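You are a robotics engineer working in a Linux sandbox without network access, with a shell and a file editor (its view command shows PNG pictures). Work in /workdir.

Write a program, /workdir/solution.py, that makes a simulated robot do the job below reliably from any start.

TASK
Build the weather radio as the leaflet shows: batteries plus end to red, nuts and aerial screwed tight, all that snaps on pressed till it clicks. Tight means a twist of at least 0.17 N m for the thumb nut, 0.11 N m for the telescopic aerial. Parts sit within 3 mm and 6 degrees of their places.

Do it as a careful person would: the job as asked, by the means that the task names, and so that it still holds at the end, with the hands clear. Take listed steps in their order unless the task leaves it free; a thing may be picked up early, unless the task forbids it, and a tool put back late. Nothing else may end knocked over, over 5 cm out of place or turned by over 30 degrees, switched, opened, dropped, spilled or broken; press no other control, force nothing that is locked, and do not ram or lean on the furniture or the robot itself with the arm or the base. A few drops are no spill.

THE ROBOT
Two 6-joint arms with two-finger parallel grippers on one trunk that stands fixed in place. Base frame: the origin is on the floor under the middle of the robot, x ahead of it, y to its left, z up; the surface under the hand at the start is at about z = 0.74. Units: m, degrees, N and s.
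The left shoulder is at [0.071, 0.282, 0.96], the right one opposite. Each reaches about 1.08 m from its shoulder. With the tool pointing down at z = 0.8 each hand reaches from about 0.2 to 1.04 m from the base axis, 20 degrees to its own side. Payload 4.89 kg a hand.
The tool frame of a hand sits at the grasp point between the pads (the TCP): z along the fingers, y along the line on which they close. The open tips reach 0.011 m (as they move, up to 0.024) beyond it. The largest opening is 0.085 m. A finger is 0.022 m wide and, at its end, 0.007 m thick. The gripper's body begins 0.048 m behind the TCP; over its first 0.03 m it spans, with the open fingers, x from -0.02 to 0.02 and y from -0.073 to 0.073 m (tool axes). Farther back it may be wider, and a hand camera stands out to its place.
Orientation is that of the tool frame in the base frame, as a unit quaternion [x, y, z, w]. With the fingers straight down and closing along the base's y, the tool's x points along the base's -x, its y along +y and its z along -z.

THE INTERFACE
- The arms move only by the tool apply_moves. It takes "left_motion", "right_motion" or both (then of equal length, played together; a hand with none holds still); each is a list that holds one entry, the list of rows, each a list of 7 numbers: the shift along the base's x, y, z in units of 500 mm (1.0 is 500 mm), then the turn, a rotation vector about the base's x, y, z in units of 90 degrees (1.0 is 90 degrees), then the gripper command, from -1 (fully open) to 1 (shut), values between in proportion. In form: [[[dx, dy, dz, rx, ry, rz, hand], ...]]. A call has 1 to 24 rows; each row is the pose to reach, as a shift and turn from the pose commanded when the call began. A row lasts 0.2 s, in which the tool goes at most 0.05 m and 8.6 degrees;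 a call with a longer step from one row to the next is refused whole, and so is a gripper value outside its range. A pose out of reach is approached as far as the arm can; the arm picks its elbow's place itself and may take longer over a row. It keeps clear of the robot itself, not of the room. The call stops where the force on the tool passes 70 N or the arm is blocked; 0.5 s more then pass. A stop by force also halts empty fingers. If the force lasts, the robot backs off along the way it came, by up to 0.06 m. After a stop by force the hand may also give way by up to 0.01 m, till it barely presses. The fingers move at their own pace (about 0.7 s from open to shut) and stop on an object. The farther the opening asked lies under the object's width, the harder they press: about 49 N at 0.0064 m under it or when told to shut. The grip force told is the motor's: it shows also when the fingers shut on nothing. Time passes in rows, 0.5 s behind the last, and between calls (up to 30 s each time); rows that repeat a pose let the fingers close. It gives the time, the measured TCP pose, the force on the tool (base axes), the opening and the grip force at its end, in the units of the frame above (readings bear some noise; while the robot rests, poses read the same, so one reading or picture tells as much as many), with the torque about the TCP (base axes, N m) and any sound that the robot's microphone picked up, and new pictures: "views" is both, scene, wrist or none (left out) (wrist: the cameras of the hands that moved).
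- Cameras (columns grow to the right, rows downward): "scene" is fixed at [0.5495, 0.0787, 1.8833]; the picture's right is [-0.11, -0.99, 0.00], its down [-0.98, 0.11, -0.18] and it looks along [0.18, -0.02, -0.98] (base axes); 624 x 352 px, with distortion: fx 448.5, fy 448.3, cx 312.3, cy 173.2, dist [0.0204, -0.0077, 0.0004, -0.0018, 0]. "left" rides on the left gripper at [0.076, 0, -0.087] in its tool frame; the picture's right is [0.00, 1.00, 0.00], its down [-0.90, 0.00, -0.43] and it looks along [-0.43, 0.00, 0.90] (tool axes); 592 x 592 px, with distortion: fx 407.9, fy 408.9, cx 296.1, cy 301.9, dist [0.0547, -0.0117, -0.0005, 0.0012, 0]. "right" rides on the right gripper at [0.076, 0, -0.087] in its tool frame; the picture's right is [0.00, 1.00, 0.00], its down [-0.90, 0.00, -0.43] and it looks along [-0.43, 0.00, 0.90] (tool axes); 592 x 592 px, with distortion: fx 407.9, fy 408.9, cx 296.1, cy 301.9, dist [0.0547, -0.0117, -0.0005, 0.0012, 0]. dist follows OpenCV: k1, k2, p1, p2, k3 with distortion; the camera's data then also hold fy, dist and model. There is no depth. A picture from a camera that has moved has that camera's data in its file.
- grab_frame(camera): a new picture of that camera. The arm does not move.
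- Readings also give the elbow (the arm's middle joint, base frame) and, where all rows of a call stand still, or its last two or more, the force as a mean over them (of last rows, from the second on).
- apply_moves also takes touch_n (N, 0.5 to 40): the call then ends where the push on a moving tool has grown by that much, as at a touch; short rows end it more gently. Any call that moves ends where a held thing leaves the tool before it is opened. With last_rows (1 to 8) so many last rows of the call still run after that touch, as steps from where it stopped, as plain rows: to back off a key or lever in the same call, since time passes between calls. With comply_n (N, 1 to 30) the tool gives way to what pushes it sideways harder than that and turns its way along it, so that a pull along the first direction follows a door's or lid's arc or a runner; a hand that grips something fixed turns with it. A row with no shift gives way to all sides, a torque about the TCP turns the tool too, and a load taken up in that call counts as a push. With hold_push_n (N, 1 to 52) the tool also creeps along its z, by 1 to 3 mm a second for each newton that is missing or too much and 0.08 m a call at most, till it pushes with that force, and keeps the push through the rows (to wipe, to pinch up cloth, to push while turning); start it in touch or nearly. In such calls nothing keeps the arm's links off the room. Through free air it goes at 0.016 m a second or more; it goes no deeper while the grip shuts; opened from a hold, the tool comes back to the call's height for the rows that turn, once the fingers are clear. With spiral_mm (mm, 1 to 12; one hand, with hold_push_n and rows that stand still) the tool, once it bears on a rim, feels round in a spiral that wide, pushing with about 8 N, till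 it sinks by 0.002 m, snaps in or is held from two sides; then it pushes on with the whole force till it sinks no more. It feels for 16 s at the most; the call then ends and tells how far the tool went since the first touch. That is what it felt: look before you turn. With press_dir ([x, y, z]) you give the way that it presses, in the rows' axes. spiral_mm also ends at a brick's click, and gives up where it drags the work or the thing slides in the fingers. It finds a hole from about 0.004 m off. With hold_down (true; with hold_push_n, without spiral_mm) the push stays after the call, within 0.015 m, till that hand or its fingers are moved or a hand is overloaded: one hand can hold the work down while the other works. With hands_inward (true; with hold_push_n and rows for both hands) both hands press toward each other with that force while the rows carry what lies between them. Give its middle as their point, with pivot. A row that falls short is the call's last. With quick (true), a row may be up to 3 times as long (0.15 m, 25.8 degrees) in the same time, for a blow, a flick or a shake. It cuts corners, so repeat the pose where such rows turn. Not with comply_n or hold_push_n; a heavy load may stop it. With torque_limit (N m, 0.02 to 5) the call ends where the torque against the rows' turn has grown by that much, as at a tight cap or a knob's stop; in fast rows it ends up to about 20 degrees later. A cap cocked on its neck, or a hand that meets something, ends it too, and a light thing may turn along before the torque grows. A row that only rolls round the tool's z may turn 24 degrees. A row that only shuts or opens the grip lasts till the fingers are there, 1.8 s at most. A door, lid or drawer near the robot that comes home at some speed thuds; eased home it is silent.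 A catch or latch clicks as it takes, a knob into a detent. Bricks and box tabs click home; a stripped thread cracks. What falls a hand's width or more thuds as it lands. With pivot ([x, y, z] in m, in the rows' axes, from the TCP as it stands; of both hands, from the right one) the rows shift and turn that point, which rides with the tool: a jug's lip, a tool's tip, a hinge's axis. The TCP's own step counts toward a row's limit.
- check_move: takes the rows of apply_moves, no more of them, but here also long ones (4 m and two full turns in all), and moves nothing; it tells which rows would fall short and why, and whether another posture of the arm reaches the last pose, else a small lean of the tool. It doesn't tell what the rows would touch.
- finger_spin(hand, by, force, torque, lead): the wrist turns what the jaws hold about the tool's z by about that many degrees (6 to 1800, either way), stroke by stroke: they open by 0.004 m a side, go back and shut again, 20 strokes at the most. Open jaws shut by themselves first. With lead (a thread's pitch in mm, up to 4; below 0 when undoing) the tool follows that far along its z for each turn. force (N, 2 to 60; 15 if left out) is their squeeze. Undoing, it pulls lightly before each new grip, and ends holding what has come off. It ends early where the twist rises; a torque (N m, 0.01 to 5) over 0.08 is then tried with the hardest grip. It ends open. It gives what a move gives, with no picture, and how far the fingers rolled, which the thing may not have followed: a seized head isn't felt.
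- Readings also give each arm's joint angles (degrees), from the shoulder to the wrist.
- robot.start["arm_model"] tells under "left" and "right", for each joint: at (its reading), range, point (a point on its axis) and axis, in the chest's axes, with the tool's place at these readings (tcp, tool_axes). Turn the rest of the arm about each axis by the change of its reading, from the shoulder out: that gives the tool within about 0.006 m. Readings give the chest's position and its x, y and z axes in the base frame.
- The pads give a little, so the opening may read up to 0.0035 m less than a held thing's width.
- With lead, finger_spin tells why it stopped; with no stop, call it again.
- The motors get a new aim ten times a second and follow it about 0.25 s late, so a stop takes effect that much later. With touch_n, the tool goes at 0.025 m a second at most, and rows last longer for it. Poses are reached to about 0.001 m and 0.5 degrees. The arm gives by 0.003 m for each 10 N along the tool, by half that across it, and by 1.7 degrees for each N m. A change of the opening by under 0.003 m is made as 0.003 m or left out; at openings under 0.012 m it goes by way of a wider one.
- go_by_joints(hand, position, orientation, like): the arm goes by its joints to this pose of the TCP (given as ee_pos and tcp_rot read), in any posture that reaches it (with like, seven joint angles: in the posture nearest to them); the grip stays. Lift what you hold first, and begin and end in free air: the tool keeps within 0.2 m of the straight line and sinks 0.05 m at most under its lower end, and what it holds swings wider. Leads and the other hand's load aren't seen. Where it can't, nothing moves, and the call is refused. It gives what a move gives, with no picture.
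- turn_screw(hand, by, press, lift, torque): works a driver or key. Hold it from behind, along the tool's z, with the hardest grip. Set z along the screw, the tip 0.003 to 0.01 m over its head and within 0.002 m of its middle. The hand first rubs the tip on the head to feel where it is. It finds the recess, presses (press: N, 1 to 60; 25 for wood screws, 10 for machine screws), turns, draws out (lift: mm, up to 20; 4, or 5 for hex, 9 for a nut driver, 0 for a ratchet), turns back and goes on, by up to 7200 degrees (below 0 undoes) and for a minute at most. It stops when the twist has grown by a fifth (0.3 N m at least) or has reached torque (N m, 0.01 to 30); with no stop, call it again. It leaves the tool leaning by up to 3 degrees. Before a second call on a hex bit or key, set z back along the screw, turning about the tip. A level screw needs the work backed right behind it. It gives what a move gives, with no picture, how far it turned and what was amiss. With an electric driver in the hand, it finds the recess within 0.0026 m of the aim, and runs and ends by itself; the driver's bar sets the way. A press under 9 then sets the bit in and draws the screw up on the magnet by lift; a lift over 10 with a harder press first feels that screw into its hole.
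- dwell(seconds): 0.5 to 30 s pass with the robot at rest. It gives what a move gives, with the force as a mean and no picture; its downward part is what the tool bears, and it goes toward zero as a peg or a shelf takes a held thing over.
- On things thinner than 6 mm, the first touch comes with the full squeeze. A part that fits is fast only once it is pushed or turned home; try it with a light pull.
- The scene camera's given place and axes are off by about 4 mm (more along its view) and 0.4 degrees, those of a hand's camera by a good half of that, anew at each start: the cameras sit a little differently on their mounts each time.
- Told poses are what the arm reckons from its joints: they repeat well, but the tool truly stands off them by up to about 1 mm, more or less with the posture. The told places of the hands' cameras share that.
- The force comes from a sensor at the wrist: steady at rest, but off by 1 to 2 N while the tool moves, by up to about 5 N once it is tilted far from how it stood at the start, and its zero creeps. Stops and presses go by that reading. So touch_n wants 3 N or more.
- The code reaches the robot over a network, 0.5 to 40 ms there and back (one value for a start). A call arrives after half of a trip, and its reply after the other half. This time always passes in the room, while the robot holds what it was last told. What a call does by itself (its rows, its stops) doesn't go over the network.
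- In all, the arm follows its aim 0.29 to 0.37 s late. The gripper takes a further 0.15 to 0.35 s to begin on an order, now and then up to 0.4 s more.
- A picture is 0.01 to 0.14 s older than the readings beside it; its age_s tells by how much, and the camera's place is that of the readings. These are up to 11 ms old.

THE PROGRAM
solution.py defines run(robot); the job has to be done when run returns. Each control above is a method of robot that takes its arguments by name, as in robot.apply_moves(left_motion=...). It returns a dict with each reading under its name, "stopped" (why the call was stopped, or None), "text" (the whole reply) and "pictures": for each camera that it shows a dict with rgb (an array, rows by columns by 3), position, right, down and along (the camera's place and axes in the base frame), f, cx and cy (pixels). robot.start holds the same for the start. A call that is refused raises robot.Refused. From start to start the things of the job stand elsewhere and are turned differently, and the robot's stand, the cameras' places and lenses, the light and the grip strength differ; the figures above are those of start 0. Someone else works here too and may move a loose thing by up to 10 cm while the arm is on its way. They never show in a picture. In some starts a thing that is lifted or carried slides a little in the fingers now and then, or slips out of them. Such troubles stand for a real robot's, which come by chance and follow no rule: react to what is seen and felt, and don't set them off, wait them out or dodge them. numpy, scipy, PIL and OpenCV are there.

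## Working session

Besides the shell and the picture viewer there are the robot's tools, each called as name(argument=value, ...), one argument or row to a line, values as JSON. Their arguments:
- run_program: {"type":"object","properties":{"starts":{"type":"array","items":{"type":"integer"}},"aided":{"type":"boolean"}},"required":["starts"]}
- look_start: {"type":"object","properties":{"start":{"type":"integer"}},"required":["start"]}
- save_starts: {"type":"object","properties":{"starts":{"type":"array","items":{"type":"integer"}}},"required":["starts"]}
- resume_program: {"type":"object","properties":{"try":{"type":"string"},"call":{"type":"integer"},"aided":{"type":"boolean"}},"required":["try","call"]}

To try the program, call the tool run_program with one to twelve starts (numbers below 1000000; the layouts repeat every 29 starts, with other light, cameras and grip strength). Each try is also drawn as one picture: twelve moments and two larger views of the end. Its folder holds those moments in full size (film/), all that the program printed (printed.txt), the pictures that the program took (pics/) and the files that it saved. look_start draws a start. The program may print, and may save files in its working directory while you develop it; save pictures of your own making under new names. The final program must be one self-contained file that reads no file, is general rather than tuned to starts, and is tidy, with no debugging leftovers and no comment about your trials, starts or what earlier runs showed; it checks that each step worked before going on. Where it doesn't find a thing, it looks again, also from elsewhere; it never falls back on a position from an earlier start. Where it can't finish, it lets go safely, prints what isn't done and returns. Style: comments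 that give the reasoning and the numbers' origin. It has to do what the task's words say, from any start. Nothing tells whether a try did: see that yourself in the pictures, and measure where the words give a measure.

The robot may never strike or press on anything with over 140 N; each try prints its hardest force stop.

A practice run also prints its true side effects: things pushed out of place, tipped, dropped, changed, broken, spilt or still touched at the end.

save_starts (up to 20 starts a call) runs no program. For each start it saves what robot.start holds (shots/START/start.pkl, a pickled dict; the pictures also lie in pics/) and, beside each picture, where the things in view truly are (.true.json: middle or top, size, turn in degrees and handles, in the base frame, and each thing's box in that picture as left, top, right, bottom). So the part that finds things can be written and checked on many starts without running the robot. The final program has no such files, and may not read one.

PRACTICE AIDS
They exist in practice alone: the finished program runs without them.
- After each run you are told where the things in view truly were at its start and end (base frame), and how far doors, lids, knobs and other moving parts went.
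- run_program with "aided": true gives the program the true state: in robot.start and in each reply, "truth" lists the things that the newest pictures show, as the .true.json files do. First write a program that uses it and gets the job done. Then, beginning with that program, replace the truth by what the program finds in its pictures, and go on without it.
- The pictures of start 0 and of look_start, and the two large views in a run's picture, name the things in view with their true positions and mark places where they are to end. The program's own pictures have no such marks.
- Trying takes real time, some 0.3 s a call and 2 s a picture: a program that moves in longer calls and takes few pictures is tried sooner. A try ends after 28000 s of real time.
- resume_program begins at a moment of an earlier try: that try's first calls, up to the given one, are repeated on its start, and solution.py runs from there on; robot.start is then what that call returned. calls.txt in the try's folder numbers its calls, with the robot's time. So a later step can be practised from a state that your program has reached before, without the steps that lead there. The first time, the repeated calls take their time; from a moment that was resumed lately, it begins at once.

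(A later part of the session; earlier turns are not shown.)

```bash
cd /workdir && cat src/a_head.py src/b_shape.py src/c_view.py
```

```text
"""Builds the weather radio of the leaflet with two arms and their hand cameras."""
import collections
import functools
import itertools

import cv2
import numpy as np
from scipy import ndimage
from scipy.sparse import csgraph
from scipy.spatial.transform import Rotation

MM = 0.001
TABLE = 0.74                                  # height of the work top, from the robot's description
X, Y, Z = np.eye(3)


# ---------------------------------------------------------------------------------------------
# Poses: 4 x 4 matrices, metres
# ---------------------------------------------------------------------------------------------

def pose(at=(0, 0, 0), turn=None):
    T = np.eye(4)
    T[:3, 3] = at
    if turn is not None:
        T[:3, :3] = turn
    return T


def spin(axis, degrees):
    """A turn about an axis through the origin."""
    return pose(turn=Rotation.from_rotvec(np.radians(degrees) * np.asarray(axis, float)).as_matrix())


def inverse(T):
    return pose(-T[:3, :3].T @ T[:3, 3], T[:3, :3].T)


def carry(T, points):
    return np.asarray(points) @ T[:3, :3].T + T[:3, 3]


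def unit(v):
    return v / np.maximum(np.linalg.norm(v, axis=-1, keepdims=True), 1e-12)


def twisted(T, twist, about):
    """T shifted by twist[:3] and turned by the rotation vector twist[3:] about a point."""
    return pose(about + twist[:3], Rotation.from_rotvec(twist[3:]).as_matrix()) @ pose(-about) @ T


def turn_between(A, B):
    """The rotation vector, in base axes and degrees, that takes pose A to pose B."""
    return Rotation.from_matrix(B[:3, :3] @ A[:3, :3].T).as_rotvec(degrees=True)


def angle(a, b):
    return np.degrees(np.arccos(np.clip(unit(a) @ unit(b), -1, 1)))


def raised(T, height):
    return pose(height * Z) @ T


def backed(T, distance):
    """A tool pose drawn back along its fingers."""
    return T @ pose(-distance * Z)


def mm(*at):
    return pose(np.multiply(at, MM))


# ---------------------------------------------------------------------------------------------
# Shapes: unions of boxes and upright cylinders, given in mm
# ---------------------------------------------------------------------------------------------

# A tone is the log of brightness, of red over green and of yellow over blue, each relative to the work
# top beside it; that takes out the light and the camera's cast. Listed: the usual tone and its spread.
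TONE = np.float32([[1 / 3, 1 / 3, 1 / 3], [1, -1, 0], [0.5, 0.5, -1]])
COLOURS = {
    'top': (-0.03, 0.01, 0.01, 0.25, 0.06, 0.08), 'hole': (-0.7, 0, 0, 0.5, 0.3, 0.3),
    'black': (-1.05, -0.04, -0.12, 0.35, 0.12, 0.2), 'grey': (0.04, -0.05, -0.14, 0.15, 0.04, 0.06),
    'steel': (-0.12, -0.04, -0.11, 0.5, 0.07, 0.1), 'white': (0.25, -0.03, -0.1, 0.2, 0.05, 0.08),
    'cream': (0.18, -0.03, -0.06, 0.12, 0.04, 0.05), 'wood': (-0.12, 0.2, 0.42, 0.25, 0.07, 0.12),
    'orange': (-0.55, 0.68, 0.75, 0.45, 0.17, 0.27), 'red': (-0.9, 1.2, 0.7, 0.45, 0.28, 0.25),
    'yellow': (-0.35, 0.18, 1.05, 0.35, 0.12, 0.35), 'brass': (-0.5, 0.18, 0.95, 0.55, 0.12, 0.35),
    'copper': (-0.75, 0.55, 0.98, 0.5, 0.17, 0.35), 'green': (-0.9, -0.48, -0.05, 0.35, 0.22, 0.12),
    'teal': (-0.42, -0.62, -0.47, 0.35, 0.17, 0.14), 'blue': (-0.55, -0.34, -0.6, 0.35, 0.15, 0.2),
    'purple': (-0.45, 0.15, -0.48, 0.5, 0.15, 0.22), 'glass': (0.25, -0.04, -0.08, 0.14, 0.04, 0.06),
}
TINT = {name: i for i, name in enumerate(COLOURS)}
TONES, SPREADS = np.hsplit(np.float32(list(COLOURS.values())), 2)
PALETTE = np.exp(TONES @ np.linalg.inv(TONE).T)


def box(x, y, z0, z1, length, width, colour):
    return x, y, (z0 + z1) / 2, length / 2, width / 2, (z1 - z0) / 2, -1, TINT[colour]


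def disc(x, y, z0, z1, radius, colour, bore=0):
    return x, y, (z0 + z1) / 2, radius, radius, (z1 - z0) / 2, bore, TINT[colour]


class Shape:
    def __init__(self, *solids, spacing=1.5):
        self.solids = table = np.array(solids, float)
        self.centre, self.half = table[:, :3] * MM, table[:, 3:6] * MM
        self.round, self.bore = table[:, 6] >= 0, np.maximum(table[:, 6], 0) * MM
        self.tint = table[:, 7].astype(int)
        self.low, self.high = (self.centre - self.half).min(0), (self.centre + self.half).max(0)
        self.middle, self.radius = (self.low + self.high) / 2, np.linalg.norm(self.high - self.low) / 2
        ring = np.array([(np.cos(a), np.sin(a), end) for a in np.arange(12) * np.pi / 6 for end in (-1, 1)])
        self.corners = self.centre[:, None] + self.half[:, None] * np.where(
            self.round[:, None, None], ring, np.sign(ring + 1e-9))
        self.spacing = spacing * MM
        self._sample_edges()

    def _steps(self, half):
        n = int(2 * half / self.spacing)
        return (np.arange(n) + 0.5) / max(n, 1) * 2 - 1

    def _sample_edges(self):
        """Edge samples as rows (solid, offset in half sizes, direction), and those on cylinder flanks."""
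        rims, flanks = [], []
        for i, half in enumerate(self.half):
            if self.round[i]:
                for size in {1.0, self.bore[i] / half[0]} - {0.0}:
                    a = np.pi * self._steps(np.pi * half[0] * size)
                    rims += [(i, size * c, size * s, end, -s, c, 0)
                             for c, s in zip(np.cos(a), np.sin(a)) for end in (-1, 1)]
                flanks += [(i, side, t) for side in (-1, 1) for t in self._steps(half[2])]
            else:
                for k, a, b in itertools.product(range(3), (-1, 1), (-1, 1)):
                    rims += [(i, *np.roll((t, a, b), k), *np.eye(3)[k]) for t in self._steps(half[k])]
        self.rims, self.flanks = np.array(rims).reshape(-1, 7), np.array(flanks).reshape(-1, 3)

    def edges(self, eye):
        """Points, directions and solids of all that can show as an edge from the eye (own frame)."""
        i, j = self.rims[:, 0].astype(int), self.flanks[:, 0].astype(int)
        towards = (eye - self.centre[j]) * (1, 1, 0)
        near = np.minimum(self.half[j, :1] / np.maximum(np.linalg.norm(towards, axis=1, keepdims=True), 1e-9), 1)
        towards = unit(towards)
        grazing = near * towards + np.sqrt(1 - near ** 2) * np.cross(Z, towards) * self.flanks[:, 1:2]
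        grazing[:, 2] = self.flanks[:, 2]
        solid = np.r_[i, j]
        return (self.centre[solid] + self.half[solid] * np.r_[self.rims[:, 1:4], grazing],
                np.r_[self.rims[:, 4:], np.tile(Z, (len(j), 1))], solid)

    def cast(self, eye, rays):
        """For unit rays from the eye (own frame): distance to the first solid (inf if none), and which."""
        depth, first = np.full(len(rays), np.inf), np.zeros(len(rays), int)
        to_middle = self.middle - eye
        close = np.flatnonzero(to_middle @ to_middle - (rays @ to_middle) ** 2 < self.radius ** 2)
        if not len(close):
            return depth, first
        d = rays[close].astype(np.float32)
        d[d == 0] = 1e-9
        o, half = (eye - self.centre).astype(np.float32), self.half.astype(np.float32)
        enter, leave = np.float32(0), np.float32(np.inf)
        for k in range(3):
            mid, span = -o[:, k] / d[:, k:k + 1], half[:, k] / np.abs(d[:, k:k + 1])
            enter, leave = np.maximum(enter, mid - span), np.minimum(leave, mid + span)
        c = self.round
        flat = (d[:, :2] ** 2).sum(1, keepdims=True)
        mid = -(d[:, :2] @ o[c, :2].T) / flat
        miss = (d[:, :1] * o[c, 1] - d[:, 1:2] * o[c, 0]) ** 2 / flat
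        outer, inner = (np.sqrt(np.maximum(r ** 2 - miss, 0) / flat) for r in (half[c, 0], self.bore[c]))
        t = np.maximum(enter[:, c], mid - outer)
        enter[:, c] = np.where(np.abs(t - mid) < inner, mid + inner, t)
        leave[:, c] = np.minimum(leave[:, c], mid + outer)
        enter[enter >= leave] = np.inf
        depth[close], first[close] = enter.min(1), enter.argmin(1)
        return depth, first

    def block(self):
        """Points that fill the box around the shape, at most 2 cm apart."""
        sides = [np.linspace(low, high, int((high - low) / 0.02) + 2) for low, high in zip(self.low, self.high)]
        return np.array(list(itertools.product(*sides)))

    def distance(self, points):
        """Distance of points (own frame) from the shape; negative inside."""
        q = np.abs(points[:, None] - self.centre)
        across = np.hypot(q[:, self.round, 0], q[:, self.round, 1])
        q -= self.half
        ring = self.bore[self.round] > 0
        q[:, self.round, 0] = np.maximum(across - self.half[self.round, 0],
                                         np.where(ring, self.bore[self.round] - across, -1))
        q[:, self.round, 1] = -1
        return (np.linalg.norm(np.maximum(q, 0), axis=2) + np.minimum(q.max(2), 0)).min(1)


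# ---------------------------------------------------------------------------------------------
# Pictures, and fitting shapes to their edges
# ---------------------------------------------------------------------------------------------

# Edges are sought in brightness and two colour differences. Brightness counts less, as shadows change it.
CONTRAST = np.array([[0.2, 0.2, 0.2], [1.0, -1.0, 0.0], [0.4, 0.4, -0.8]])


def tones(rgb):
    return cv2.transform(cv2.log(rgb + 8), TONE)          # the 8 keeps the grain of dark pixels in bounds


class View:
    """An undistorted picture of a hand camera, with the camera's pose and its own fingers masked."""

    def __init__(self, picture, arm, bench):
        self.arm, self.bench = arm, bench
        self.K = np.array([[picture['f'], 0, picture['cx']], [0, picture['fy'], picture['cy']], [0, 0, 1]])
        rows, columns = picture['rgb'].shape[:2]
        u, v = cv2.initUndistortRectifyMap(self.K, np.asarray(picture['dist'], float), None, self.K,
                                           (columns, rows), cv2.CV_32F)
        rgb = cv2.remap(np.float32(picture['rgb']), u, v, cv2.INTER_LINEAR, borderMode=cv2.BORDER_REPLICATE)
        self.rgb = cv2.GaussianBlur(rgb, (0, 0), 0.7)
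        axes = Rotation.from_matrix(np.c_[picture['right'], picture['down'], picture['along']])
        self.told = pose(picture['position'], axes.as_matrix())
        self.T = self.told @ arm.mount_error
        self.hidden = (u < 0) | (v < 0) | (u > columns - 1) | (v > rows - 1)
        fingers = np.uint8(self.painted([(finger_shape(arm.opening), arm.T)]) != TINT['top'])
        self.hidden |= cv2.dilate(fingers, np.ones((7, 7), np.uint8)) > 0

    def painted(self, bodies):
        """A rough picture of the bodies on the top, as colour numbers; higher solids cover lower ones."""
        picture = np.full(self.rgb.shape[:2], TINT['top'], np.uint8)
        solids = [solid for shape, T in bodies for solid in zip(carry(T, shape.corners), shape.tint)]
        for corners, tint in sorted(solids, key=lambda solid: solid[0][:, 2].max()):
            outline = np.int32(np.round(np.clip(self.project(corners), -9999, 9999)))
            cv2.fillConvexPoly(picture, cv2.convexHull(outline), int(tint))
        return picture

    def patches(self):
        """The smooth patches as (mask of every second pixel, colour), the widest first. Shadows are soft and
        change the tone by some 0.005 a pixel, while the faintest rim of a thing makes 0.03."""
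        soft = tones(cv2.GaussianBlur(self.rgb, (0, 0), 1))
        slope = sum((cv2.Sobel(soft, cv2.CV_32F, *way) ** 2).sum(2) for way in ((0, 1), (1, 0))) ** 0.5 / 8
        smooth = cv2.morphologyEx(np.uint8((slope < 0.015) & ~self.hidden), cv2.MORPH_OPEN, np.ones((5, 5), np.uint8))
        _, labels, stats, _ = cv2.connectedComponentsWithStats(smooth, connectivity=4)
        area = stats[1:, cv2.CC_STAT_AREA]
        masks = [labels[::2, ::2] == 1 + i for i in np.argsort(-area)[:max(1, (area > 0.025 * labels.size).sum())]]
        return [(mask, np.median(self.rgb[::2, ::2][mask], 0)) for mask in masks if mask.any()]

    def plain(self):
        """Every second pixel that looks like the bare top: wide smooth patches of its hue, lit or shaded."""
        plain = np.zeros_like(self.hidden[::2, ::2])
        for rank, (mask, colour) in enumerate(self.patches):
            bright, red, yellow = TONE @ np.log((colour + 8) / (self.arm.top_colour + 8))
            plain |= mask & (-0.6 < bright < (0.08 if rank else 0.25) and abs(red) < 0.08 and abs(yellow) < 0.14)
        return plain

    def on_top(self):
        """Every second pixel that looks at the top rather than past its edges."""
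        pixels = 2 * np.indices(self.plain.shape)[::-1].reshape(2, -1).T
        x, y, _ = self.on_level(pixels, TABLE).T
        return ((x > self.bench.low[0] + 0.005) & (y < self.bench.high[1] - 0.005)).reshape(self.plain.shape)

    @property
    def bare(self):
        return self.plain & self.on_top

    def tone(self):
        """The tone of every second pixel; the bare top close by tells the light best."""
        tone = tones(self.rgb)[::2, ::2] - tones(self.arm.top_colour[None, None])
        bare = np.float32(self.bare[..., None])
        light = cv2.blur(cv2.blur(np.dstack([tone * bare, bare]), (35, 35)), (35, 35))
        return tone - light[..., :3] / (light[..., 3:] + 0.01)

    def likeness(self, tint):
        """How well every second pixel goes with a colour (or a picture of them), from 0 to 1."""
        off = (self.tone - TONES[tint]) / SPREADS[tint]
        return 1 / (1 + (np.einsum('ijk,ijk->ij', off, off) / 4) ** 2)

    def explained(self, bodies):
        """How far the bodies and the bare top account for every second pixel, from 0 to 1."""
        tint = self.painted(bodies)[::2, ::2]
        bare = cv2.dilate(np.uint8(self.bare), np.ones((5, 5), np.uint8)) > 0
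        known = tint != TINT['top']
        return np.where(known | self.on_top, self.likeness(tint) * np.where(bare | known, 1, np.float32(0.15)), 0.8)

    def flattened(self, image, grid, z):
        """An image of every second pixel as it falls on a grid at a height; 0 where the view is hidden."""
        plane = self.K @ self.T[:3, :3].T @ np.c_[grid.cell * X, grid.cell * Y, np.r_[grid.origin, z] - self.eye]
        return cv2.warpPerspective(np.float32(image * ~self.hidden[::2, ::2]), plane * [[1], [1], [2]], grid.size,
                                   flags=cv2.INTER_LINEAR | cv2.WARP_INVERSE_MAP)

    @property
    def eye(self):
        return self.T[:3, 3]

    def project(self, points):
        p = (np.asarray(points) - self.eye) @ self.T[:3, :3] @ self.K.T
        return p[..., :2] / np.maximum(p[..., 2:], 1e-3)

    def rays(self, pixels):
        return unit(np.c_[pixels, np.ones(len(pixels))] @ np.linalg.inv(self.K).T @ self.T[:3, :3].T)

    def on_level(self, pixels, z):
        rays = self.rays(np.reshape(pixels, (-1, 2)))
        return self.eye + rays * (z - self.eye[2]) / np.minimum(rays[:, 2:], -1e-3)

    def shows(self, pixels):
        rows, columns = self.hidden.shape
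        u, v = np.moveaxis(np.round(np.clip(pixels, -1, 9999)).astype(int), -1, 0)
        inside = (u > 3) & (v > 3) & (u < columns - 4) & (v < rows - 4)
        return inside & ~self.hidden[v * inside, u * inside]

    def sample(self, pixels):
        grid = np.float32(pixels).reshape(len(pixels), -1, 2)
        rgb = cv2.remap(self.rgb, grid, None, cv2.INTER_LINEAR, borderMode=cv2.BORDER_REPLICATE)
        return rgb.reshape(*pixels.shape[:-1], 3) / self.arm.top_colour


def cast(bodies, eye, rays):
    """What rays meet first among bodies, (shape, pose) each: distance, body (-1: none) and colour."""
    depth, body = np.full(len(rays), np.inf), np.full(len(rays), -1)
    tint = np.full(len(rays), TINT['top'])
    for i, (shape, T) in enumerate(bodies):
        d, solid = shape.cast(carry(inverse(T), eye), rays @ T[:3, :3])
        nearer = d < depth
        depth[nearer], body[nearer], tint[nearer] = d[nearer], i, shape.tint[solid[nearer]]
    return depth, body, tint


class Outline:
    """The edges of a shape that a view should show: those with another colour on either side."""

    def __init__(self, view, shape, T, others=(), most=500):
        self.view = view
        points, along, solid = shape.edges(carry(inverse(T), view.eye))
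        bodies = [(shape, T), *others]
        index = np.flatnonzero(view.shows(view.project(carry(T, points))))
        index = index[::len(index) // (8 * most) + 1]
        offset = carry(T, points[index]) - view.eye
        index = index[cast(bodies, view.eye, unit(offset))[0] > np.linalg.norm(offset, axis=1) - 0.4 * MM]
        pixel = view.project(carry(T, points[index]))
        normal = unit(view.project(carry(T, points[index] + 1e-4 * along[index])) - pixel)[:, ::-1] * (1, -1)
        ahead, behind = (cast(bodies, view.eye, view.rays(pixel + side * normal))[2] for side in (1.2, -1.2))
        own = shape.tint[solid[index]]
        keep = np.flatnonzero((ahead != behind) & ((ahead == own) | (behind == own)))
        keep = keep[np.linspace(0, len(keep) - 1, min(len(keep), most)).astype(int)]
        self.index, self.points, self.normal = index[keep], points[index[keep]], normal[keep]
        self.step = (PALETTE[ahead[keep]] - PALETTE[behind[keep]]) @ CONTRAST.T

    def match(self, T, reach):
        """Seeks each edge up to reach pixels aside: offsets in pixels and weights (0: not found)."""
        if not len(self.points):
            return np.zeros(0), np.zeros(0)
        s = np.arange(-reach - 2.0, reach + 3)
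        line = self.view.project(carry(T, self.points))[:, None] + s[:, None] * self.normal[:, None]
        colour = self.view.sample(line) @ CONTRAST.T
        change = colour[:, 2:] - colour[:, :-2]
        rise = (change * unit(self.step)[:, None]).sum(2)
        # A change of another hue than expected is some other edge, and a nearer edge is the likelier one.
        likeness = np.maximum(rise, 0) / (np.linalg.norm(change, axis=2) + 1e-6)
        peak = (rise[:, 1:-1] >= rise[:, :-2]) & (rise[:, 1:-1] >= rise[:, 2:])
        merit = (rise * likeness ** 2)[:, 1:-1] * peak * (1 - 0.5 * (s[2:-2] / reach) ** 2)
        n, k = np.arange(len(line)), merit.argmax(1)
        a, b, c = rise[n, k], rise[n, k + 1], rise[n, k + 2]
        offset = s[k + 2] + np.clip(0.5 * (a - c) / np.minimum(a - 2 * b + c, -1e-6), -0.5, 0.5)
        # A blurred edge makes about a third of its step within the 2 pixels compared.
        strength = merit[n, k] / (0.25 * np.linalg.norm(self.step, axis=1))
        weight = np.clip(strength, 0, 1) * np.clip(merit[n, k] / 0.05, 0, 1)
        return offset, weight * (strength > 0.25) * self.view.shows(line[:, [0, -1]]).all(1)

    def slopes(self, T, about):
        """How far each edge moves along its normal, in pixels, per twist of the shape about a point."""
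        view, points = self.view, carry(T, self.points)
        depth = (points - view.eye) @ view.T[:3, 2]
        n = self.normal * np.diag(view.K)[:2]
        across = -(self.normal * (view.project(points) - view.K[:2, 2])).sum(1)
        g = np.c_[n, across] / depth[:, None] @ view.T[:3, :3].T
        return np.c_[g, np.cross(points - about, g)]


def robust(offset, weight, reach):
    """Cauchy weights whose scale shrinks with the search."""
    return weight / (1 + (offset / max(0.7, reach / 3)) ** 2)


def fit(views, shape, T, leeway, others=(), reaches=(12, 8, 5, 3, 3), most=500, axes=np.eye(3)):
    """Moves a shape till its edges lie on those of the views. leeway: how far it is expected to be off,
    as a shift (m) and a turn (rad) along the axes. Returns the pose and the share of edges found."""
    axes = np.kron(np.eye(2), axes)
    stiffness = axes / np.square(leeway) @ axes.T
    moved, share = np.zeros(6), 0.0
    for reach in reaches:
        outlines = [Outline(view, shape, T, others, most) for view in views]
        if sum(len(o.points) for o in outlines) < 12:
            return T, 0.0
        for _ in range(2):
            about = carry(T, shape.middle)
            offset, weight = map(np.concatenate, zip(*(o.match(T, reach) for o in outlines)))
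            J = np.vstack([o.slopes(T, about) for o in outlines])
            w = robust(offset, weight, reach) / 10          # neighbouring samples err alike, some ten in a row
            twist = np.linalg.solve(J.T @ (J * w[:, None]) + stiffness, J.T @ (w * offset) - stiffness @ moved)
            T, moved = twisted(T, twist, about), moved + twist
            share = np.mean((weight > 0) * np.exp(-0.5 * ((offset - J @ twist) / 1.5) ** 2))
    return T, share


def calibrate(views, arms, shape, T):
    """Finds how the hand cameras truly sit, from views of one shape that stands on the top. Returns its pose.
    The mounts are told to within some 3 mm and 0.3 degrees, which keeps the solution in bounds."""
    stiffness = 1 / np.square([0.02, 0.02, 1e-5, 1e-5, 1e-5, 0.1] + ([0.003] * 3 + [0.005] * 3) * len(arms))
    moved = np.zeros(len(stiffness))
    for reach in (10, 7, 5, 3, 3):
        normal, pull = np.diag(stiffness), -stiffness * moved
        for view in views:
            outline = Outline(view, shape, T, most=800)
            offset, weight = outline.match(T, reach)
            J, first = np.zeros((len(offset), len(moved))), 6 + 6 * arms.index(view.arm)
            J[:, :6] = outline.slopes(T, T[:3, 3])
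            J[:, first:first + 6] = -outline.slopes(T, view.eye) @ np.kron(np.eye(2), view.T[:3, :3])
            w = robust(offset, weight, reach) / 10
            normal, pull = normal + J.T @ (J * w[:, None]), pull + J.T @ (w * offset)
        step = np.linalg.solve(normal, pull)
        moved += step
        T = twisted(T, step[:6], T[:3, 3])
        for arm, twist in zip(arms, step[6:].reshape(-1, 6)):
            arm.mount_error = arm.mount_error @ twisted(np.eye(4), twist, np.zeros(3))
        for view in views:
            view.T = view.told @ view.arm.mount_error
    return T
```

```bash
cd /workdir && cat src/d_parts.py src/e_arm.py src/f_kinds.py
```

```text
# ---------------------------------------------------------------------------------------------
# The kit, as measured on close-up pictures. The chassis' x points to its battery bay.
# ---------------------------------------------------------------------------------------------

NUT_STUDS, AERIAL_STUD, LAMP = [(-122, -11), (45, -13)], (-122, 62), (45, -58)
SHAFTS, DYNAMO_AT, CELL_ROWS = [(-95, -46), (-52, -46), (-2, -46)], (20, 36), (-43.2, 0, 43.2)

CHASSIS = Shape(
    box(0, 0, 2, 6, 279, 159, 'orange'), box(64, 0, 6, 41.5, 4, 154, 'orange'),
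    *[box(0, s * 78.5, 2, 41.5, 280, 3, 'orange') for s in (-1, 1)],
    *[box(s * 138.5, 0, 2, 41.5, 3, 160, 'orange') for s in (-1, 1)],
    disc(-90, 25, 6, 20, 20, 'black', 16), disc(*LAMP, 6, 42, 9, 'black', 5),
    *[disc(*at, 6, 42, 7, 'black') for at in NUT_STUDS + [AERIAL_STUD]],
    *[disc(*at, 42, 57, 3, 'steel') for at in NUT_STUDS + [AERIAL_STUD]],
    *[disc(x, -46, 6, 18, 8, 'black') for x in (-74, -28)], *[disc(x, -46, 18, 27, 2, 'steel') for x in (-74, -28)],
    *[box(x, -46, 6, 18, 6, 36, 'black') for x in (-106, 10)],
    *[box(20, 36 + s * 22.75, 6, 12, 49, 3.5, 'black') for s in (-1, 1)],
    *[box(20 + s * 22.75, 36, 6, 12, 3.5, 49, 'black') for s in (-1, 1)],
    *[box(-34.3, y, 6, 21.5, 17, 6, 'black') for y in (8, 60)],
    *[box(-34.3 + s * 7.1, y, 21.5, 30, 2.5, 6, 'black') for y in (8, 60) for s in (-1, 1)],
    *[box(-34.3, y, 6, 29, 9.5, 2.5, 'black') for y in (-1.5, 69.7)],
    *[solid for y in CELL_ROWS for solid in (
        box(102, y, 6, 13.7, 40, 32, 'black'), box(130, y, 6, 34.4, 4, 17.5, 'red'),
        box(73.7, y, 6, 34.4, 4, 17.5, 'black'),
        *[box(102 + a * 17, y + b * 15, 13.7, 25.5, 5.5, 2.5, 'black') for a in (-1, 1) for b in (-1, 1)])],
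    spacing=2)
PANEL = Shape(
    box(-38.5, 0, 0, 4, 203, 160, 'cream'), box(-38.2, 22, 17.5, 28, 12, 78, 'black'),
    *[box(-38.2, y, 4, 17.5, 11, 10, 'black') for y in (-12, 56)],
    disc(*LAMP, 4, 9.5, 11.5, 'black', 8.5), disc(*LAMP, 4, 4.1, 8.5, 'hole'),
    *[disc(*at, 4, 4.1, 3.4, 'hole') for at in NUT_STUDS], disc(*AERIAL_STUD, 4, 4.1, 4.3, 'hole'),
    *[disc(*at, 4, 4.1, 5.1, 'hole') for at in SHAFTS + [DYNAMO_AT]],
    disc(-90, 25, 4, 4.1, 26, 'hole'), spacing=2)
BOARD = Shape(
    box(0, 0, 0, 4, 128, 42, 'green'), box(46, 0, 4, 21, 28, 28, 'steel'), box(-25, -14.5, 4, 6, 18, 7, 'black'),
    *[box(x, 0, 4, 21, 18, 18, 'steel') for x in (-47, -4)], *[disc(x, 0, 21, 41, 2.8, 'brass') for x in (-47, -4, 46)],
    *[disc(x, y, 4, 13.7, 3.3, colour)
      for x, y, colour in ((-30, 14, 'blue'), (-20, 14, 'blue'), (25, 14, 'copper'), (16, -14, 'black'))])
SPEAKER = Shape(disc(0, 0, 0, 15, 15, 'black'), disc(0, 0, 15, 22, 19, 'steel'), disc(0, 0, 22, 32.6, 27, 'steel'),
                disc(0, 0, 32.6, 32.8, 24.3, 'black'))
DYNAMO = Shape(box(0, 0, 0, 20, 39.6, 39.6, 'blue'), disc(0, 0, 20, 32, 17, 'steel'), disc(0, 0, 32, 53, 3, 'steel'))
ROD = Shape(disc(0, 0, -33, 33, 5, 'black'), disc(0, 0, -15, 15, 7.8, 'copper'))
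BATTERY = Shape(disc(0, 0, -25, 11.8, 12.8, 'purple'), disc(0, 0, 11.8, 23, 12.8, 'white'), disc(0, 0, 23, 25, 3.3, 'steel'))
LID = Shape(box(0, 0, 5, 9, 75, 160, 'orange'), box(0, 0, 9, 24, 10, 50, 'orange'),
            *[box(s * 33, 0, 0, 5, 3, 150, 'orange') for s in (-1, 1)])
NUT = Shape(disc(0, 0, 0, 14.5, 12.5, 'brass'))
SMALL_KNOB = Shape(disc(0, 0, 0, 16, 10.9, 'black'))
TUNING_KNOB = Shape(disc(0, 0, 0, 16, 16.9, 'teal'))
CRANK = Shape(disc(0, 0, 0, 16.5, 11, 'black'), box(18, 0, 0, 5.8, 30, 10, 'black'), disc(27.7, 0, 5.8, 26.3, 5.6, 'yellow'))
BULB = Shape(disc(0, 0, 0, 12, 4.5, 'steel'), disc(0, 0, 12, 29, 7, 'glass'), disc(0, 0, 29, 33.5, 4.8, 'glass'), spacing=1)
CAP = Shape(disc(0, 0, 0, 23, 14.9, 'red'), disc(0, 0, 23, 27.5, 12.3, 'red'))
AERIAL = Shape(disc(0, 0, 0, 34, 9, 'black'), disc(0, 0, 34, 112, 3.5, 'top'), disc(0, 0, 112, 126, 2.6, 'top'),
               disc(0, 0, 126, 134, 4.4, 'steel'))

STAND = Shape(box(0, 0, 0, 8, 150, 50, 'wood'), disc(19, 0, 8, 20, 9, 'wood', 5.5), disc(19, 0, 8, 8.1, 5.5, 'hole'),
              *[box(x, 0, 8, 24, 6, 20, 'wood') for x in (-65, -13)], spacing=2)
TRAY = Shape(box(0, 0, 0, 4, 152, 75, 'grey'),
             *[box(s * x, 0, 4, 8, 3, 40, 'grey') for x in (10, 41.5, 61.5) for s in (-1, 1)], spacing=2)

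# ---------------------------------------------------------------------------------------------
# The arms
# ---------------------------------------------------------------------------------------------

# Link lengths and offsets, read off robot.start["arm_model"].
UPPER_ARM, FOREARM, WRIST_ASIDE, WRIST_AHEAD, WRIST_TO_TCP = 0.425, 0.392, 0.134, 0.1, 0.242
FULL_OPENING = 0.085
FINGERS_DOWN = spin(Y, 180)
HOVER, LOOK = 0.045, 0.08                     # a part waits so high over its seat; a hand looks from so far back


def tool_turn(heading=0.0, lean=0.0, roll=0.0):
    """Fingers down, swung by lean towards the heading, and rolled about their own axis (degrees)."""
    return spin(Z, heading) @ spin(Y, -lean) @ FINGERS_DOWN @ spin(Z, roll)


def tip_reach(opening):
    """How far the tips lie beyond the TCP: they swing on 57 mm links, from 11 mm open to 24 mm shut."""
    return np.sqrt(0.0572 ** 2 - (opening / 2 - 0.0049) ** 2) - 0.0325


@functools.lru_cache(maxsize=256)
def hand_spheres(opening):
    """The hand as rows (x, y, z, radius) in the tool frame, from its pictures by the other hand."""
    y, tip = opening / 2 / MM, tip_reach(opening) / MM
    finger = [(x, y + 3.5, tip - up, 3.5) for x in (-7.5, -2.5, 2.5, 7.5) for up in np.arange(3.5, 38, 5)]
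    finger += [(x, y + 7, tip - up, 6) for x in (-2.5, 2.5) for up in (11, 17, 23, 29, 35)]
    finger += [(x, y + out, tip - up, 10) for x in (-6, 6) for out, up in ((9, 47), (24, 52))]
    finger += [(x, (y + 24) * (1 - s) + (52 + y / 3) * s, (tip - 52) * (1 - s) - (70 + y / 3) * s, 13)
               for x in (-8, 8) for s in (0.33, 0.66, 1)]
    body = [(0, side, -70, 22) for side in (-22, 0, 22)] + [(0, 0, -up, 43) for up in (125, 165, 205)]
    body += [(80, 0, -103, 26), (52, 0, -118, 12), (-42, 0, -97, 22), (-42, 0, -114, 22)]    # camera, plug
    return np.array(finger + [(x, -y, z, r) for x, y, z, r in finger] + body) * MM


def finger_shape(opening):
    """What of its own hand a camera sees, in the tool frame."""
    y, tip = opening / 2 / MM, tip_reach(opening) / MM
    return Shape(box(0, 0, -100, -49, 32, 80, 'black'), *[solid for s in (-1, 1) for solid in (
        box(0, s * (y + 3.5), tip - 38, tip, 22, 7, 'black'),
        box(0, s * (y + 7), tip - 40, tip - 5, 15, 12, 'black'),
        box(0, s * (y + 16), tip - 58, tip - 37, 30, 34, 'black'),
        box(0, s * (y / 2 + 34), -90, tip - 50, 40, 56, 'black'))], spacing=200)


class Mishap(Exception):
    """A step didn't go as planned; look again and try anew."""


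class Arm:
    def __init__(self, robot, side):
        self.robot, self.side, self.out = robot, side, 1 if side == 'left' else -1
        self.base = np.add(robot.start['chest position'], robot.start['arm_model'][side]['point'][0])
        self.mount_error = np.eye(4)
        self.top_colour = None
        self.asked = FULL_OPENING
        self.load = self.in_hand = self.width = None            # what it holds, its pose in the tool frame, its width
        self.heard = ''
        self.home = pose((0.45, 0.45 * self.out, 1.05)) @ FINGERS_DOWN         # in front of the top, out of the way
        self.read(robot.start)

    def read(self, reply):
        side = self.side
        self.T = pose(reply[side + '_ee_pos'], Rotation.from_quat(reply[side + '_tcp_rot']).as_matrix())
        self.force, self.opening = np.array(reply[side + '_force']), reply[side + '_grip_width']
        self.stopped = reply['stopped']
        self.heard += ''.join(line for line in reply['text'].splitlines() if line.startswith('heard'))
        if self.load and ('left the tool' in (self.stopped or '') or self.opening < self.width / 2):
            load, self.load = self.load, None
            load.lost = True
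            raise Mishap(f'the {load.kind.name} slipped out of the fingers')
        if self.load:
            self.load.T = self.T @ self.in_hand

    def solve(self, T):
        """Joint angles (rad) for tool poses with the elbow up, and the reach to spare (< 0: can't)."""
        x, y, z = T[..., :3, 0], T[..., :3, 1], T[..., :3, 2]
        wrist = T[..., :3, 3] - WRIST_TO_TCP * z - self.base
        heading = np.arctan2(wrist[..., 1], wrist[..., 0]) + self.out * np.arcsin(
            np.minimum(WRIST_ASIDE / np.hypot(wrist[..., 0], wrist[..., 1]), 1))
        ahead = np.stack([np.cos(heading), np.sin(heading), 0 * heading], -1)
        hinge = np.cross(Z, ahead)
        link = unit(np.cross(z, hinge))
        u, v = ((wrist - WRIST_AHEAD * link) * ahead).sum(-1), (wrist - WRIST_AHEAD * link)[..., 2]
        elbow = np.arccos(np.clip((u * u + v * v - UPPER_ARM ** 2 - FOREARM ** 2) / (2 * UPPER_ARM * FOREARM), -1, 1))
        shoulder = np.arctan2(u, v) - np.arctan2(FOREARM * np.sin(elbow), UPPER_ARM + FOREARM * np.cos(elbow))
        pitch = np.arctan2(link[..., 2], (link * ahead).sum(-1))
        aside = np.arcsin(np.clip((z * hinge).sum(-1), -1, 1))
        roll = np.arctan2(-(y * link).sum(-1), -(x * link).sum(-1))
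        # The roll joint ends at 175 degrees, and the wrist is singular when the tool points along the hinges.
        allowed = (np.abs(roll) < np.radians(170)) & (np.abs(aside) < np.radians(65)) & (np.abs(pitch) < 1.6)
        spare = np.where(allowed, UPPER_ARM + FOREARM - np.hypot(u, v), -1.0)
        return np.stack([heading, shoulder, elbow, pitch, aside, roll], -1), spare

    def reaches(self, T, spare=0.003):
        return self.solve(T)[1] > spare

    def posture(self, joints):
        """The tool's pose at these joint angles, and the forearm and wrist as spheres."""
        heading, shoulder, elbow, pitch, aside, roll = joints
        ahead = np.array([np.cos(heading), np.sin(heading), 0])
        hinge = np.array([-ahead[1], ahead[0], 0])
        along = np.sin(shoulder + elbow) * ahead + np.cos(shoulder + elbow) * Z
        end = self.base + UPPER_ARM * (np.sin(shoulder) * ahead + np.cos(shoulder) * Z) + FOREARM * along
        bend = end - self.out * WRIST_ASIDE * hinge
        link, down = np.cos(pitch) * ahead + np.sin(pitch) * Z, np.sin(pitch) * ahead - np.cos(pitch) * Z
        z = np.sin(aside) * hinge + np.cos(aside) * down
        across = np.cos(aside) * hinge - np.sin(aside) * down
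        x, y = -np.cos(roll) * link - np.sin(roll) * across, np.cos(roll) * across - np.sin(roll) * link
        wrist = bend + WRIST_AHEAD * link
        centres = [end - s * along for s in (0, 0.08, 0.16, 0.24)] + [(end + bend) / 2, bend, bend - 0.03 * link, wrist]
        return pose(wrist + WRIST_TO_TCP * z, np.c_[x, y, z]), np.c_[centres, np.full(len(centres), 0.062)]

    def spheres(self, T, opening):
        hand = hand_spheres(opening)
        return np.r_[np.c_[carry(T, hand[:, :3]), hand[:, 3]], self.posture(self.solve(T)[0])[1]]

    def sweep(self, A, B):
        """Tool poses on the straight way in joint space from A to B, within the limits of a row."""
        a, b = self.solve(A)[0], self.solve(B)[0]
        rows = max(1, int(np.abs(b - a).max() / 0.3))
        while True:
            way = [self.posture(a + (b - a) * s)[0] for s in np.linspace(0, 1, rows + 1)]
            over = max(max(np.linalg.norm(Q[:3, 3] - P[:3, 3]) / 0.045, np.linalg.norm(turn_between(P, Q)) / 8)
                       for P, Q in zip(way, way[1:]))
            if over <= 1:
                return way[1:-1] + [B]
            rows = int(rows * over) + 1

    @staticmethod
    def line(A, B, step=0.04):
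        """Tool poses on the straight line from A to B."""
        shift, turn = B[:3, 3] - A[:3, 3], turn_between(A, B)
        rows = int(max(np.linalg.norm(shift) / step, np.linalg.norm(turn) / 8)) + 1
        return [twisted(A, np.r_[shift, np.radians(turn)] * k / rows, A[:3, 3]) for k in range(1, rows + 1)]

    def follow(self, way, **options):
        """Runs through the poses, 24 rows a call; True unless it was stopped."""
        grip = float(np.clip(1 - 2 * self.asked / FULL_OPENING, -1, 1))
        for first in range(0, len(way), 24):
            rows = [[*map(float, (T[:3, 3] - self.T[:3, 3]) / 0.5), *map(float, turn_between(self.T, T) / 90), grip]
                    for T in way[first:first + 24]]
            self.read(self.robot.apply_moves(**{self.side + '_motion': [rows]}, **options))
            if self.stopped:
                return False
        return True

    def move(self, T, step=0.04, **options):
        return self.follow(self.line(self.T, T, step), **options)

    def set_fingers(self, opening):
        self.asked = min(opening, FULL_OPENING)
        self.follow([self.T])

    def push(self, force, **options):
        """Bears straight down with a force for a good second."""
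        self.follow([self.T] * 6, hold_push_n=force, press_dir=[0, 0, -1], **options)

    def ease(self, rest):
        """Takes back a push that has been added to the force at rest; the arm gives some 2200 N/m."""
        for _ in range(4):
            if self.force[2] - rest[2] < 2:
                break
            self.move(raised(self.T, (self.force[2] - rest[2]) / 2200))

    def let_go(self, opening):
        self.load = None
        self.set_fingers(opening)
        self.move(backed(self.T, LOOK), 0.015)

    def twirl(self, degrees, torque):
        """Screws what is between the fingers onto its stud, of 1 mm pitch. Returns how far the fingers rolled."""
        self.load = None
        reply = self.robot.finger_spin(hand=self.side, by=degrees, force=15, torque=torque, lead=1.0)
        self.read(reply)
        self.asked = self.opening
        return abs(reply['fingers rolled'])


# ---------------------------------------------------------------------------------------------
# Kinds of things, and the ways to hold them
# ---------------------------------------------------------------------------------------------

UPRIGHT, LYING = np.eye(4), spin(Y, 90)
ON_EDGE = spin(Y, 10) @ spin(X, 90)           # the crank on its side: its hub is 5.4 mm thicker than its handle
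LEANS = (0, 15, -15, 30, -30, 45)             # above 0 the camera is on top; underneath it soon meets the top

Grip = collections.namedtuple('Grip', 'tool width')         # the tool's pose in the thing's frame


def grips(at, width, below, headings=(0,), leans=LEANS, rest=UPRIGHT):
    """Grips on a resting thing that close across each heading, on a point and a width in mm. The pads reach
    below that point by so much. They are 22 mm wide, so the more they lean, the more it is their corner that holds."""
    found = []
    for heading, lean in itertools.product(headings, leans):
        a = np.radians(lean)
        tip = mm(11 * np.sign(lean) * (np.cos(a) - 1 + abs(lean) / 45), 0, 11 * abs(np.sin(a)) - below)
        tool = pose(carry(rest, np.multiply(at, MM))) @ spin(Z, heading) @ tip @ tool_turn(0, lean, 180)
        found.append(Grip(inverse(rest) @ backed(tool, tip_reach(width * MM)), width * MM))
    return found


class Kind:
    """fold: how many turns about its own z leave it alike. rests: how it can lie on the top."""

    def __init__(self, name, shape, grips=(), fold=1, rests=(UPRIGHT,), reversible=False, count=1):
        self.name, self.shape, self.grips, self.count = name, shape, grips, count
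        self.symmetries = np.array([spin(Z, 360 * k / fold) @ flip for k in range(fold)
                                    for flip in (UPRIGHT, spin(X, 180))[:1 + reversible]])
        self.rests = [pose(-carry(R, shape.middle) * (1, 1, 0) - carry(R, shape.corners)[..., 2].min() * Z) @ R
                      for R in rests]

    def headings(self, rest, step):
        """The turns about the vertical in which a rest looks different."""
        fold = ((rest @ self.symmetries @ inverse(rest))[:, 2, 2] > 0.999).sum()
        return np.arange(0, 360 / fold - 1e-6, max(step, 15 * (fold > 4)))


ROUND, BOTH_WAYS, ACROSS = 24, (0, 180), (90, -90)
WALL_GRIPS = [grip for s in (-1, 1) for at, headings in (
    *[((x, s * 78.5, 36), BOTH_WAYS) for x in (-50, -10, 30)], *[((s * 138.5, y, 36), ACROSS) for y in (-22, 22)])
    for grip in grips(at, 3, 10, headings, (0, 15))]

# Large and striking things come first: what they explain can't be taken for a smaller thing.
KINDS = {kind.name: kind for kind in (
    Kind('chassis', CHASSIS, WALL_GRIPS),
    Kind('panel', PANEL, grips((-38.2, 22, 22.5), 12, 9, (90,))),           # the camera then sees past its edge
    Kind('lid', LID, grips((0, 0, 17), 10, 5.7, (90,)) + grips((0, 0, 17), 50, 5.7), 2),
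    Kind('stand', STAND),
    Kind('tray', TRAY, fold=2),
    Kind('tuner board', BOARD, grips((-4, 0, 13), 18, 6.5, BOTH_WAYS + ACROSS) + grips((46, 0, 13), 28, 6.5, BOTH_WAYS)),
    Kind('loudspeaker', SPEAKER, grips((0, 0, 27), 53.6, 9.3), ROUND),
    Kind('dynamo', DYNAMO, grips((0, 0, 16), 40, 6.5), 4),
    Kind('ferrite rod', ROD, grips((0, 0, 0), 15.5, 5, rest=LYING) + grips((0, 0, 0), 66, 5, (90,), rest=LYING),
         ROUND, [LYING], reversible=True),
    Kind('battery', BATTERY, grips((0, 0, 0), 25, 6.2, BOTH_WAYS, rest=LYING) + grips((0, 0, 0), 50, 9, ACROSS, rest=LYING),
         ROUND, [LYING], count=3),
    Kind('tuning knob', TUNING_KNOB, grips((0, 0, 9), 33.6, 6), ROUND),
    Kind('cap', CAP, grips((0, 0, 17), 29.5, 6), ROUND),
    Kind('crank', CRANK, grips((0, 0, 9.5), 22, 6, BOTH_WAYS, (0, 15, -15))
         + grips((11.2, 1.9, 17), 43.5, 9, ACROSS, rest=ON_EDGE) + grips((0, 0, 8.2), 16.5, 7, BOTH_WAYS, rest=ON_EDGE),
         rests=[ON_EDGE, UPRIGHT]),
    Kind('thumb nut', NUT, grips((0, 0, 8.5), 24.8, 5.2), ROUND, count=2),
    Kind('small knob', SMALL_KNOB, grips((0, 0, 9), 22, 6), ROUND, count=2),
    Kind('aerial', AERIAL, grips((0, 0, 95), 8, 11, leans=(0, 15, 30)), ROUND),
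    # Taken near its tip and leaning towards its base, the lying bulb can be turned upright in the same grip.
    Kind('bulb', BULB, grips((0, 0, 29.5), 13.6, 6, leans=(-23, -45), rest=LYING)
         + grips((0, 0, 20), 13.6, 5, BOTH_WAYS, rest=LYING) + grips((0, 0, 16.7), 33.5, 5.5, ACROSS, rest=LYING),
         ROUND, [LYING]))}


class Thing:
    def __init__(self, kind, T):
        self.kind, self.shape, self.T = kind, kind.shape, T
        self.seat = None                      # its pose in the chassis, once it is there
        self.lost = False                     # it isn't where it was last seen

    @property
    def middle(self):
        return carry(self.T, self.shape.middle)


class Step:
    """A part's way into the chassis. seat: its pose there when it is let go (mm), which may lie so much too high
    by slack. push: the force to seat it in the grip (N). top: where to press on it for a click, in its own frame."""

    def __init__(self, name, seat, slack=1.5, push=6, top=None, twist=None, steepest=20):
        self.kind, self.seat, self.slack, self.push = KINDS[name], seat, slack * MM, push
        self.top, self.twist, self.steepest = top, twist, steepest


# The leaflet's order. The batteries' own z is their plus end; it goes to the red contacts at the chassis' +x.
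STEPS = [
    Step('dynamo', mm(*DYNAMO_AT, 6)),
    Step('loudspeaker', mm(-90, 25, 6)),
    Step('tuner board', mm(-48, -46, 18)),
    Step('ferrite rod', mm(-34.3, 34, 26.5) @ spin(Z, 90) @ LYING),
    *[Step('battery', mm(102, y, 26.7) @ LYING, slack=9, push=17, top=12.8) for y in CELL_ROWS],
    Step('panel', mm(0, 0, 42)),
    Step('lid', mm(101.5, 0, 37.5), slack=6, push=20, top=24, steepest=35),
    *[Step('thumb nut', mm(*at, 51.8), twist=0.17) for at in NUT_STUDS],
    Step('tuning knob', mm(*SHAFTS[2], 48.5), top=16),
    *[Step('small knob', mm(*at, 48.5), top=16) for at in SHAFTS[:2]],
    Step('crank', mm(*DYNAMO_AT, 48), top=16.5),
    Step('bulb', mm(*LAMP, 39), push=0, top=25.5, steepest=70),
    Step('cap', mm(*LAMP, 46), top=26),
    Step('aerial', mm(*AERIAL_STUD, 49.3), twist=0.11)]
```

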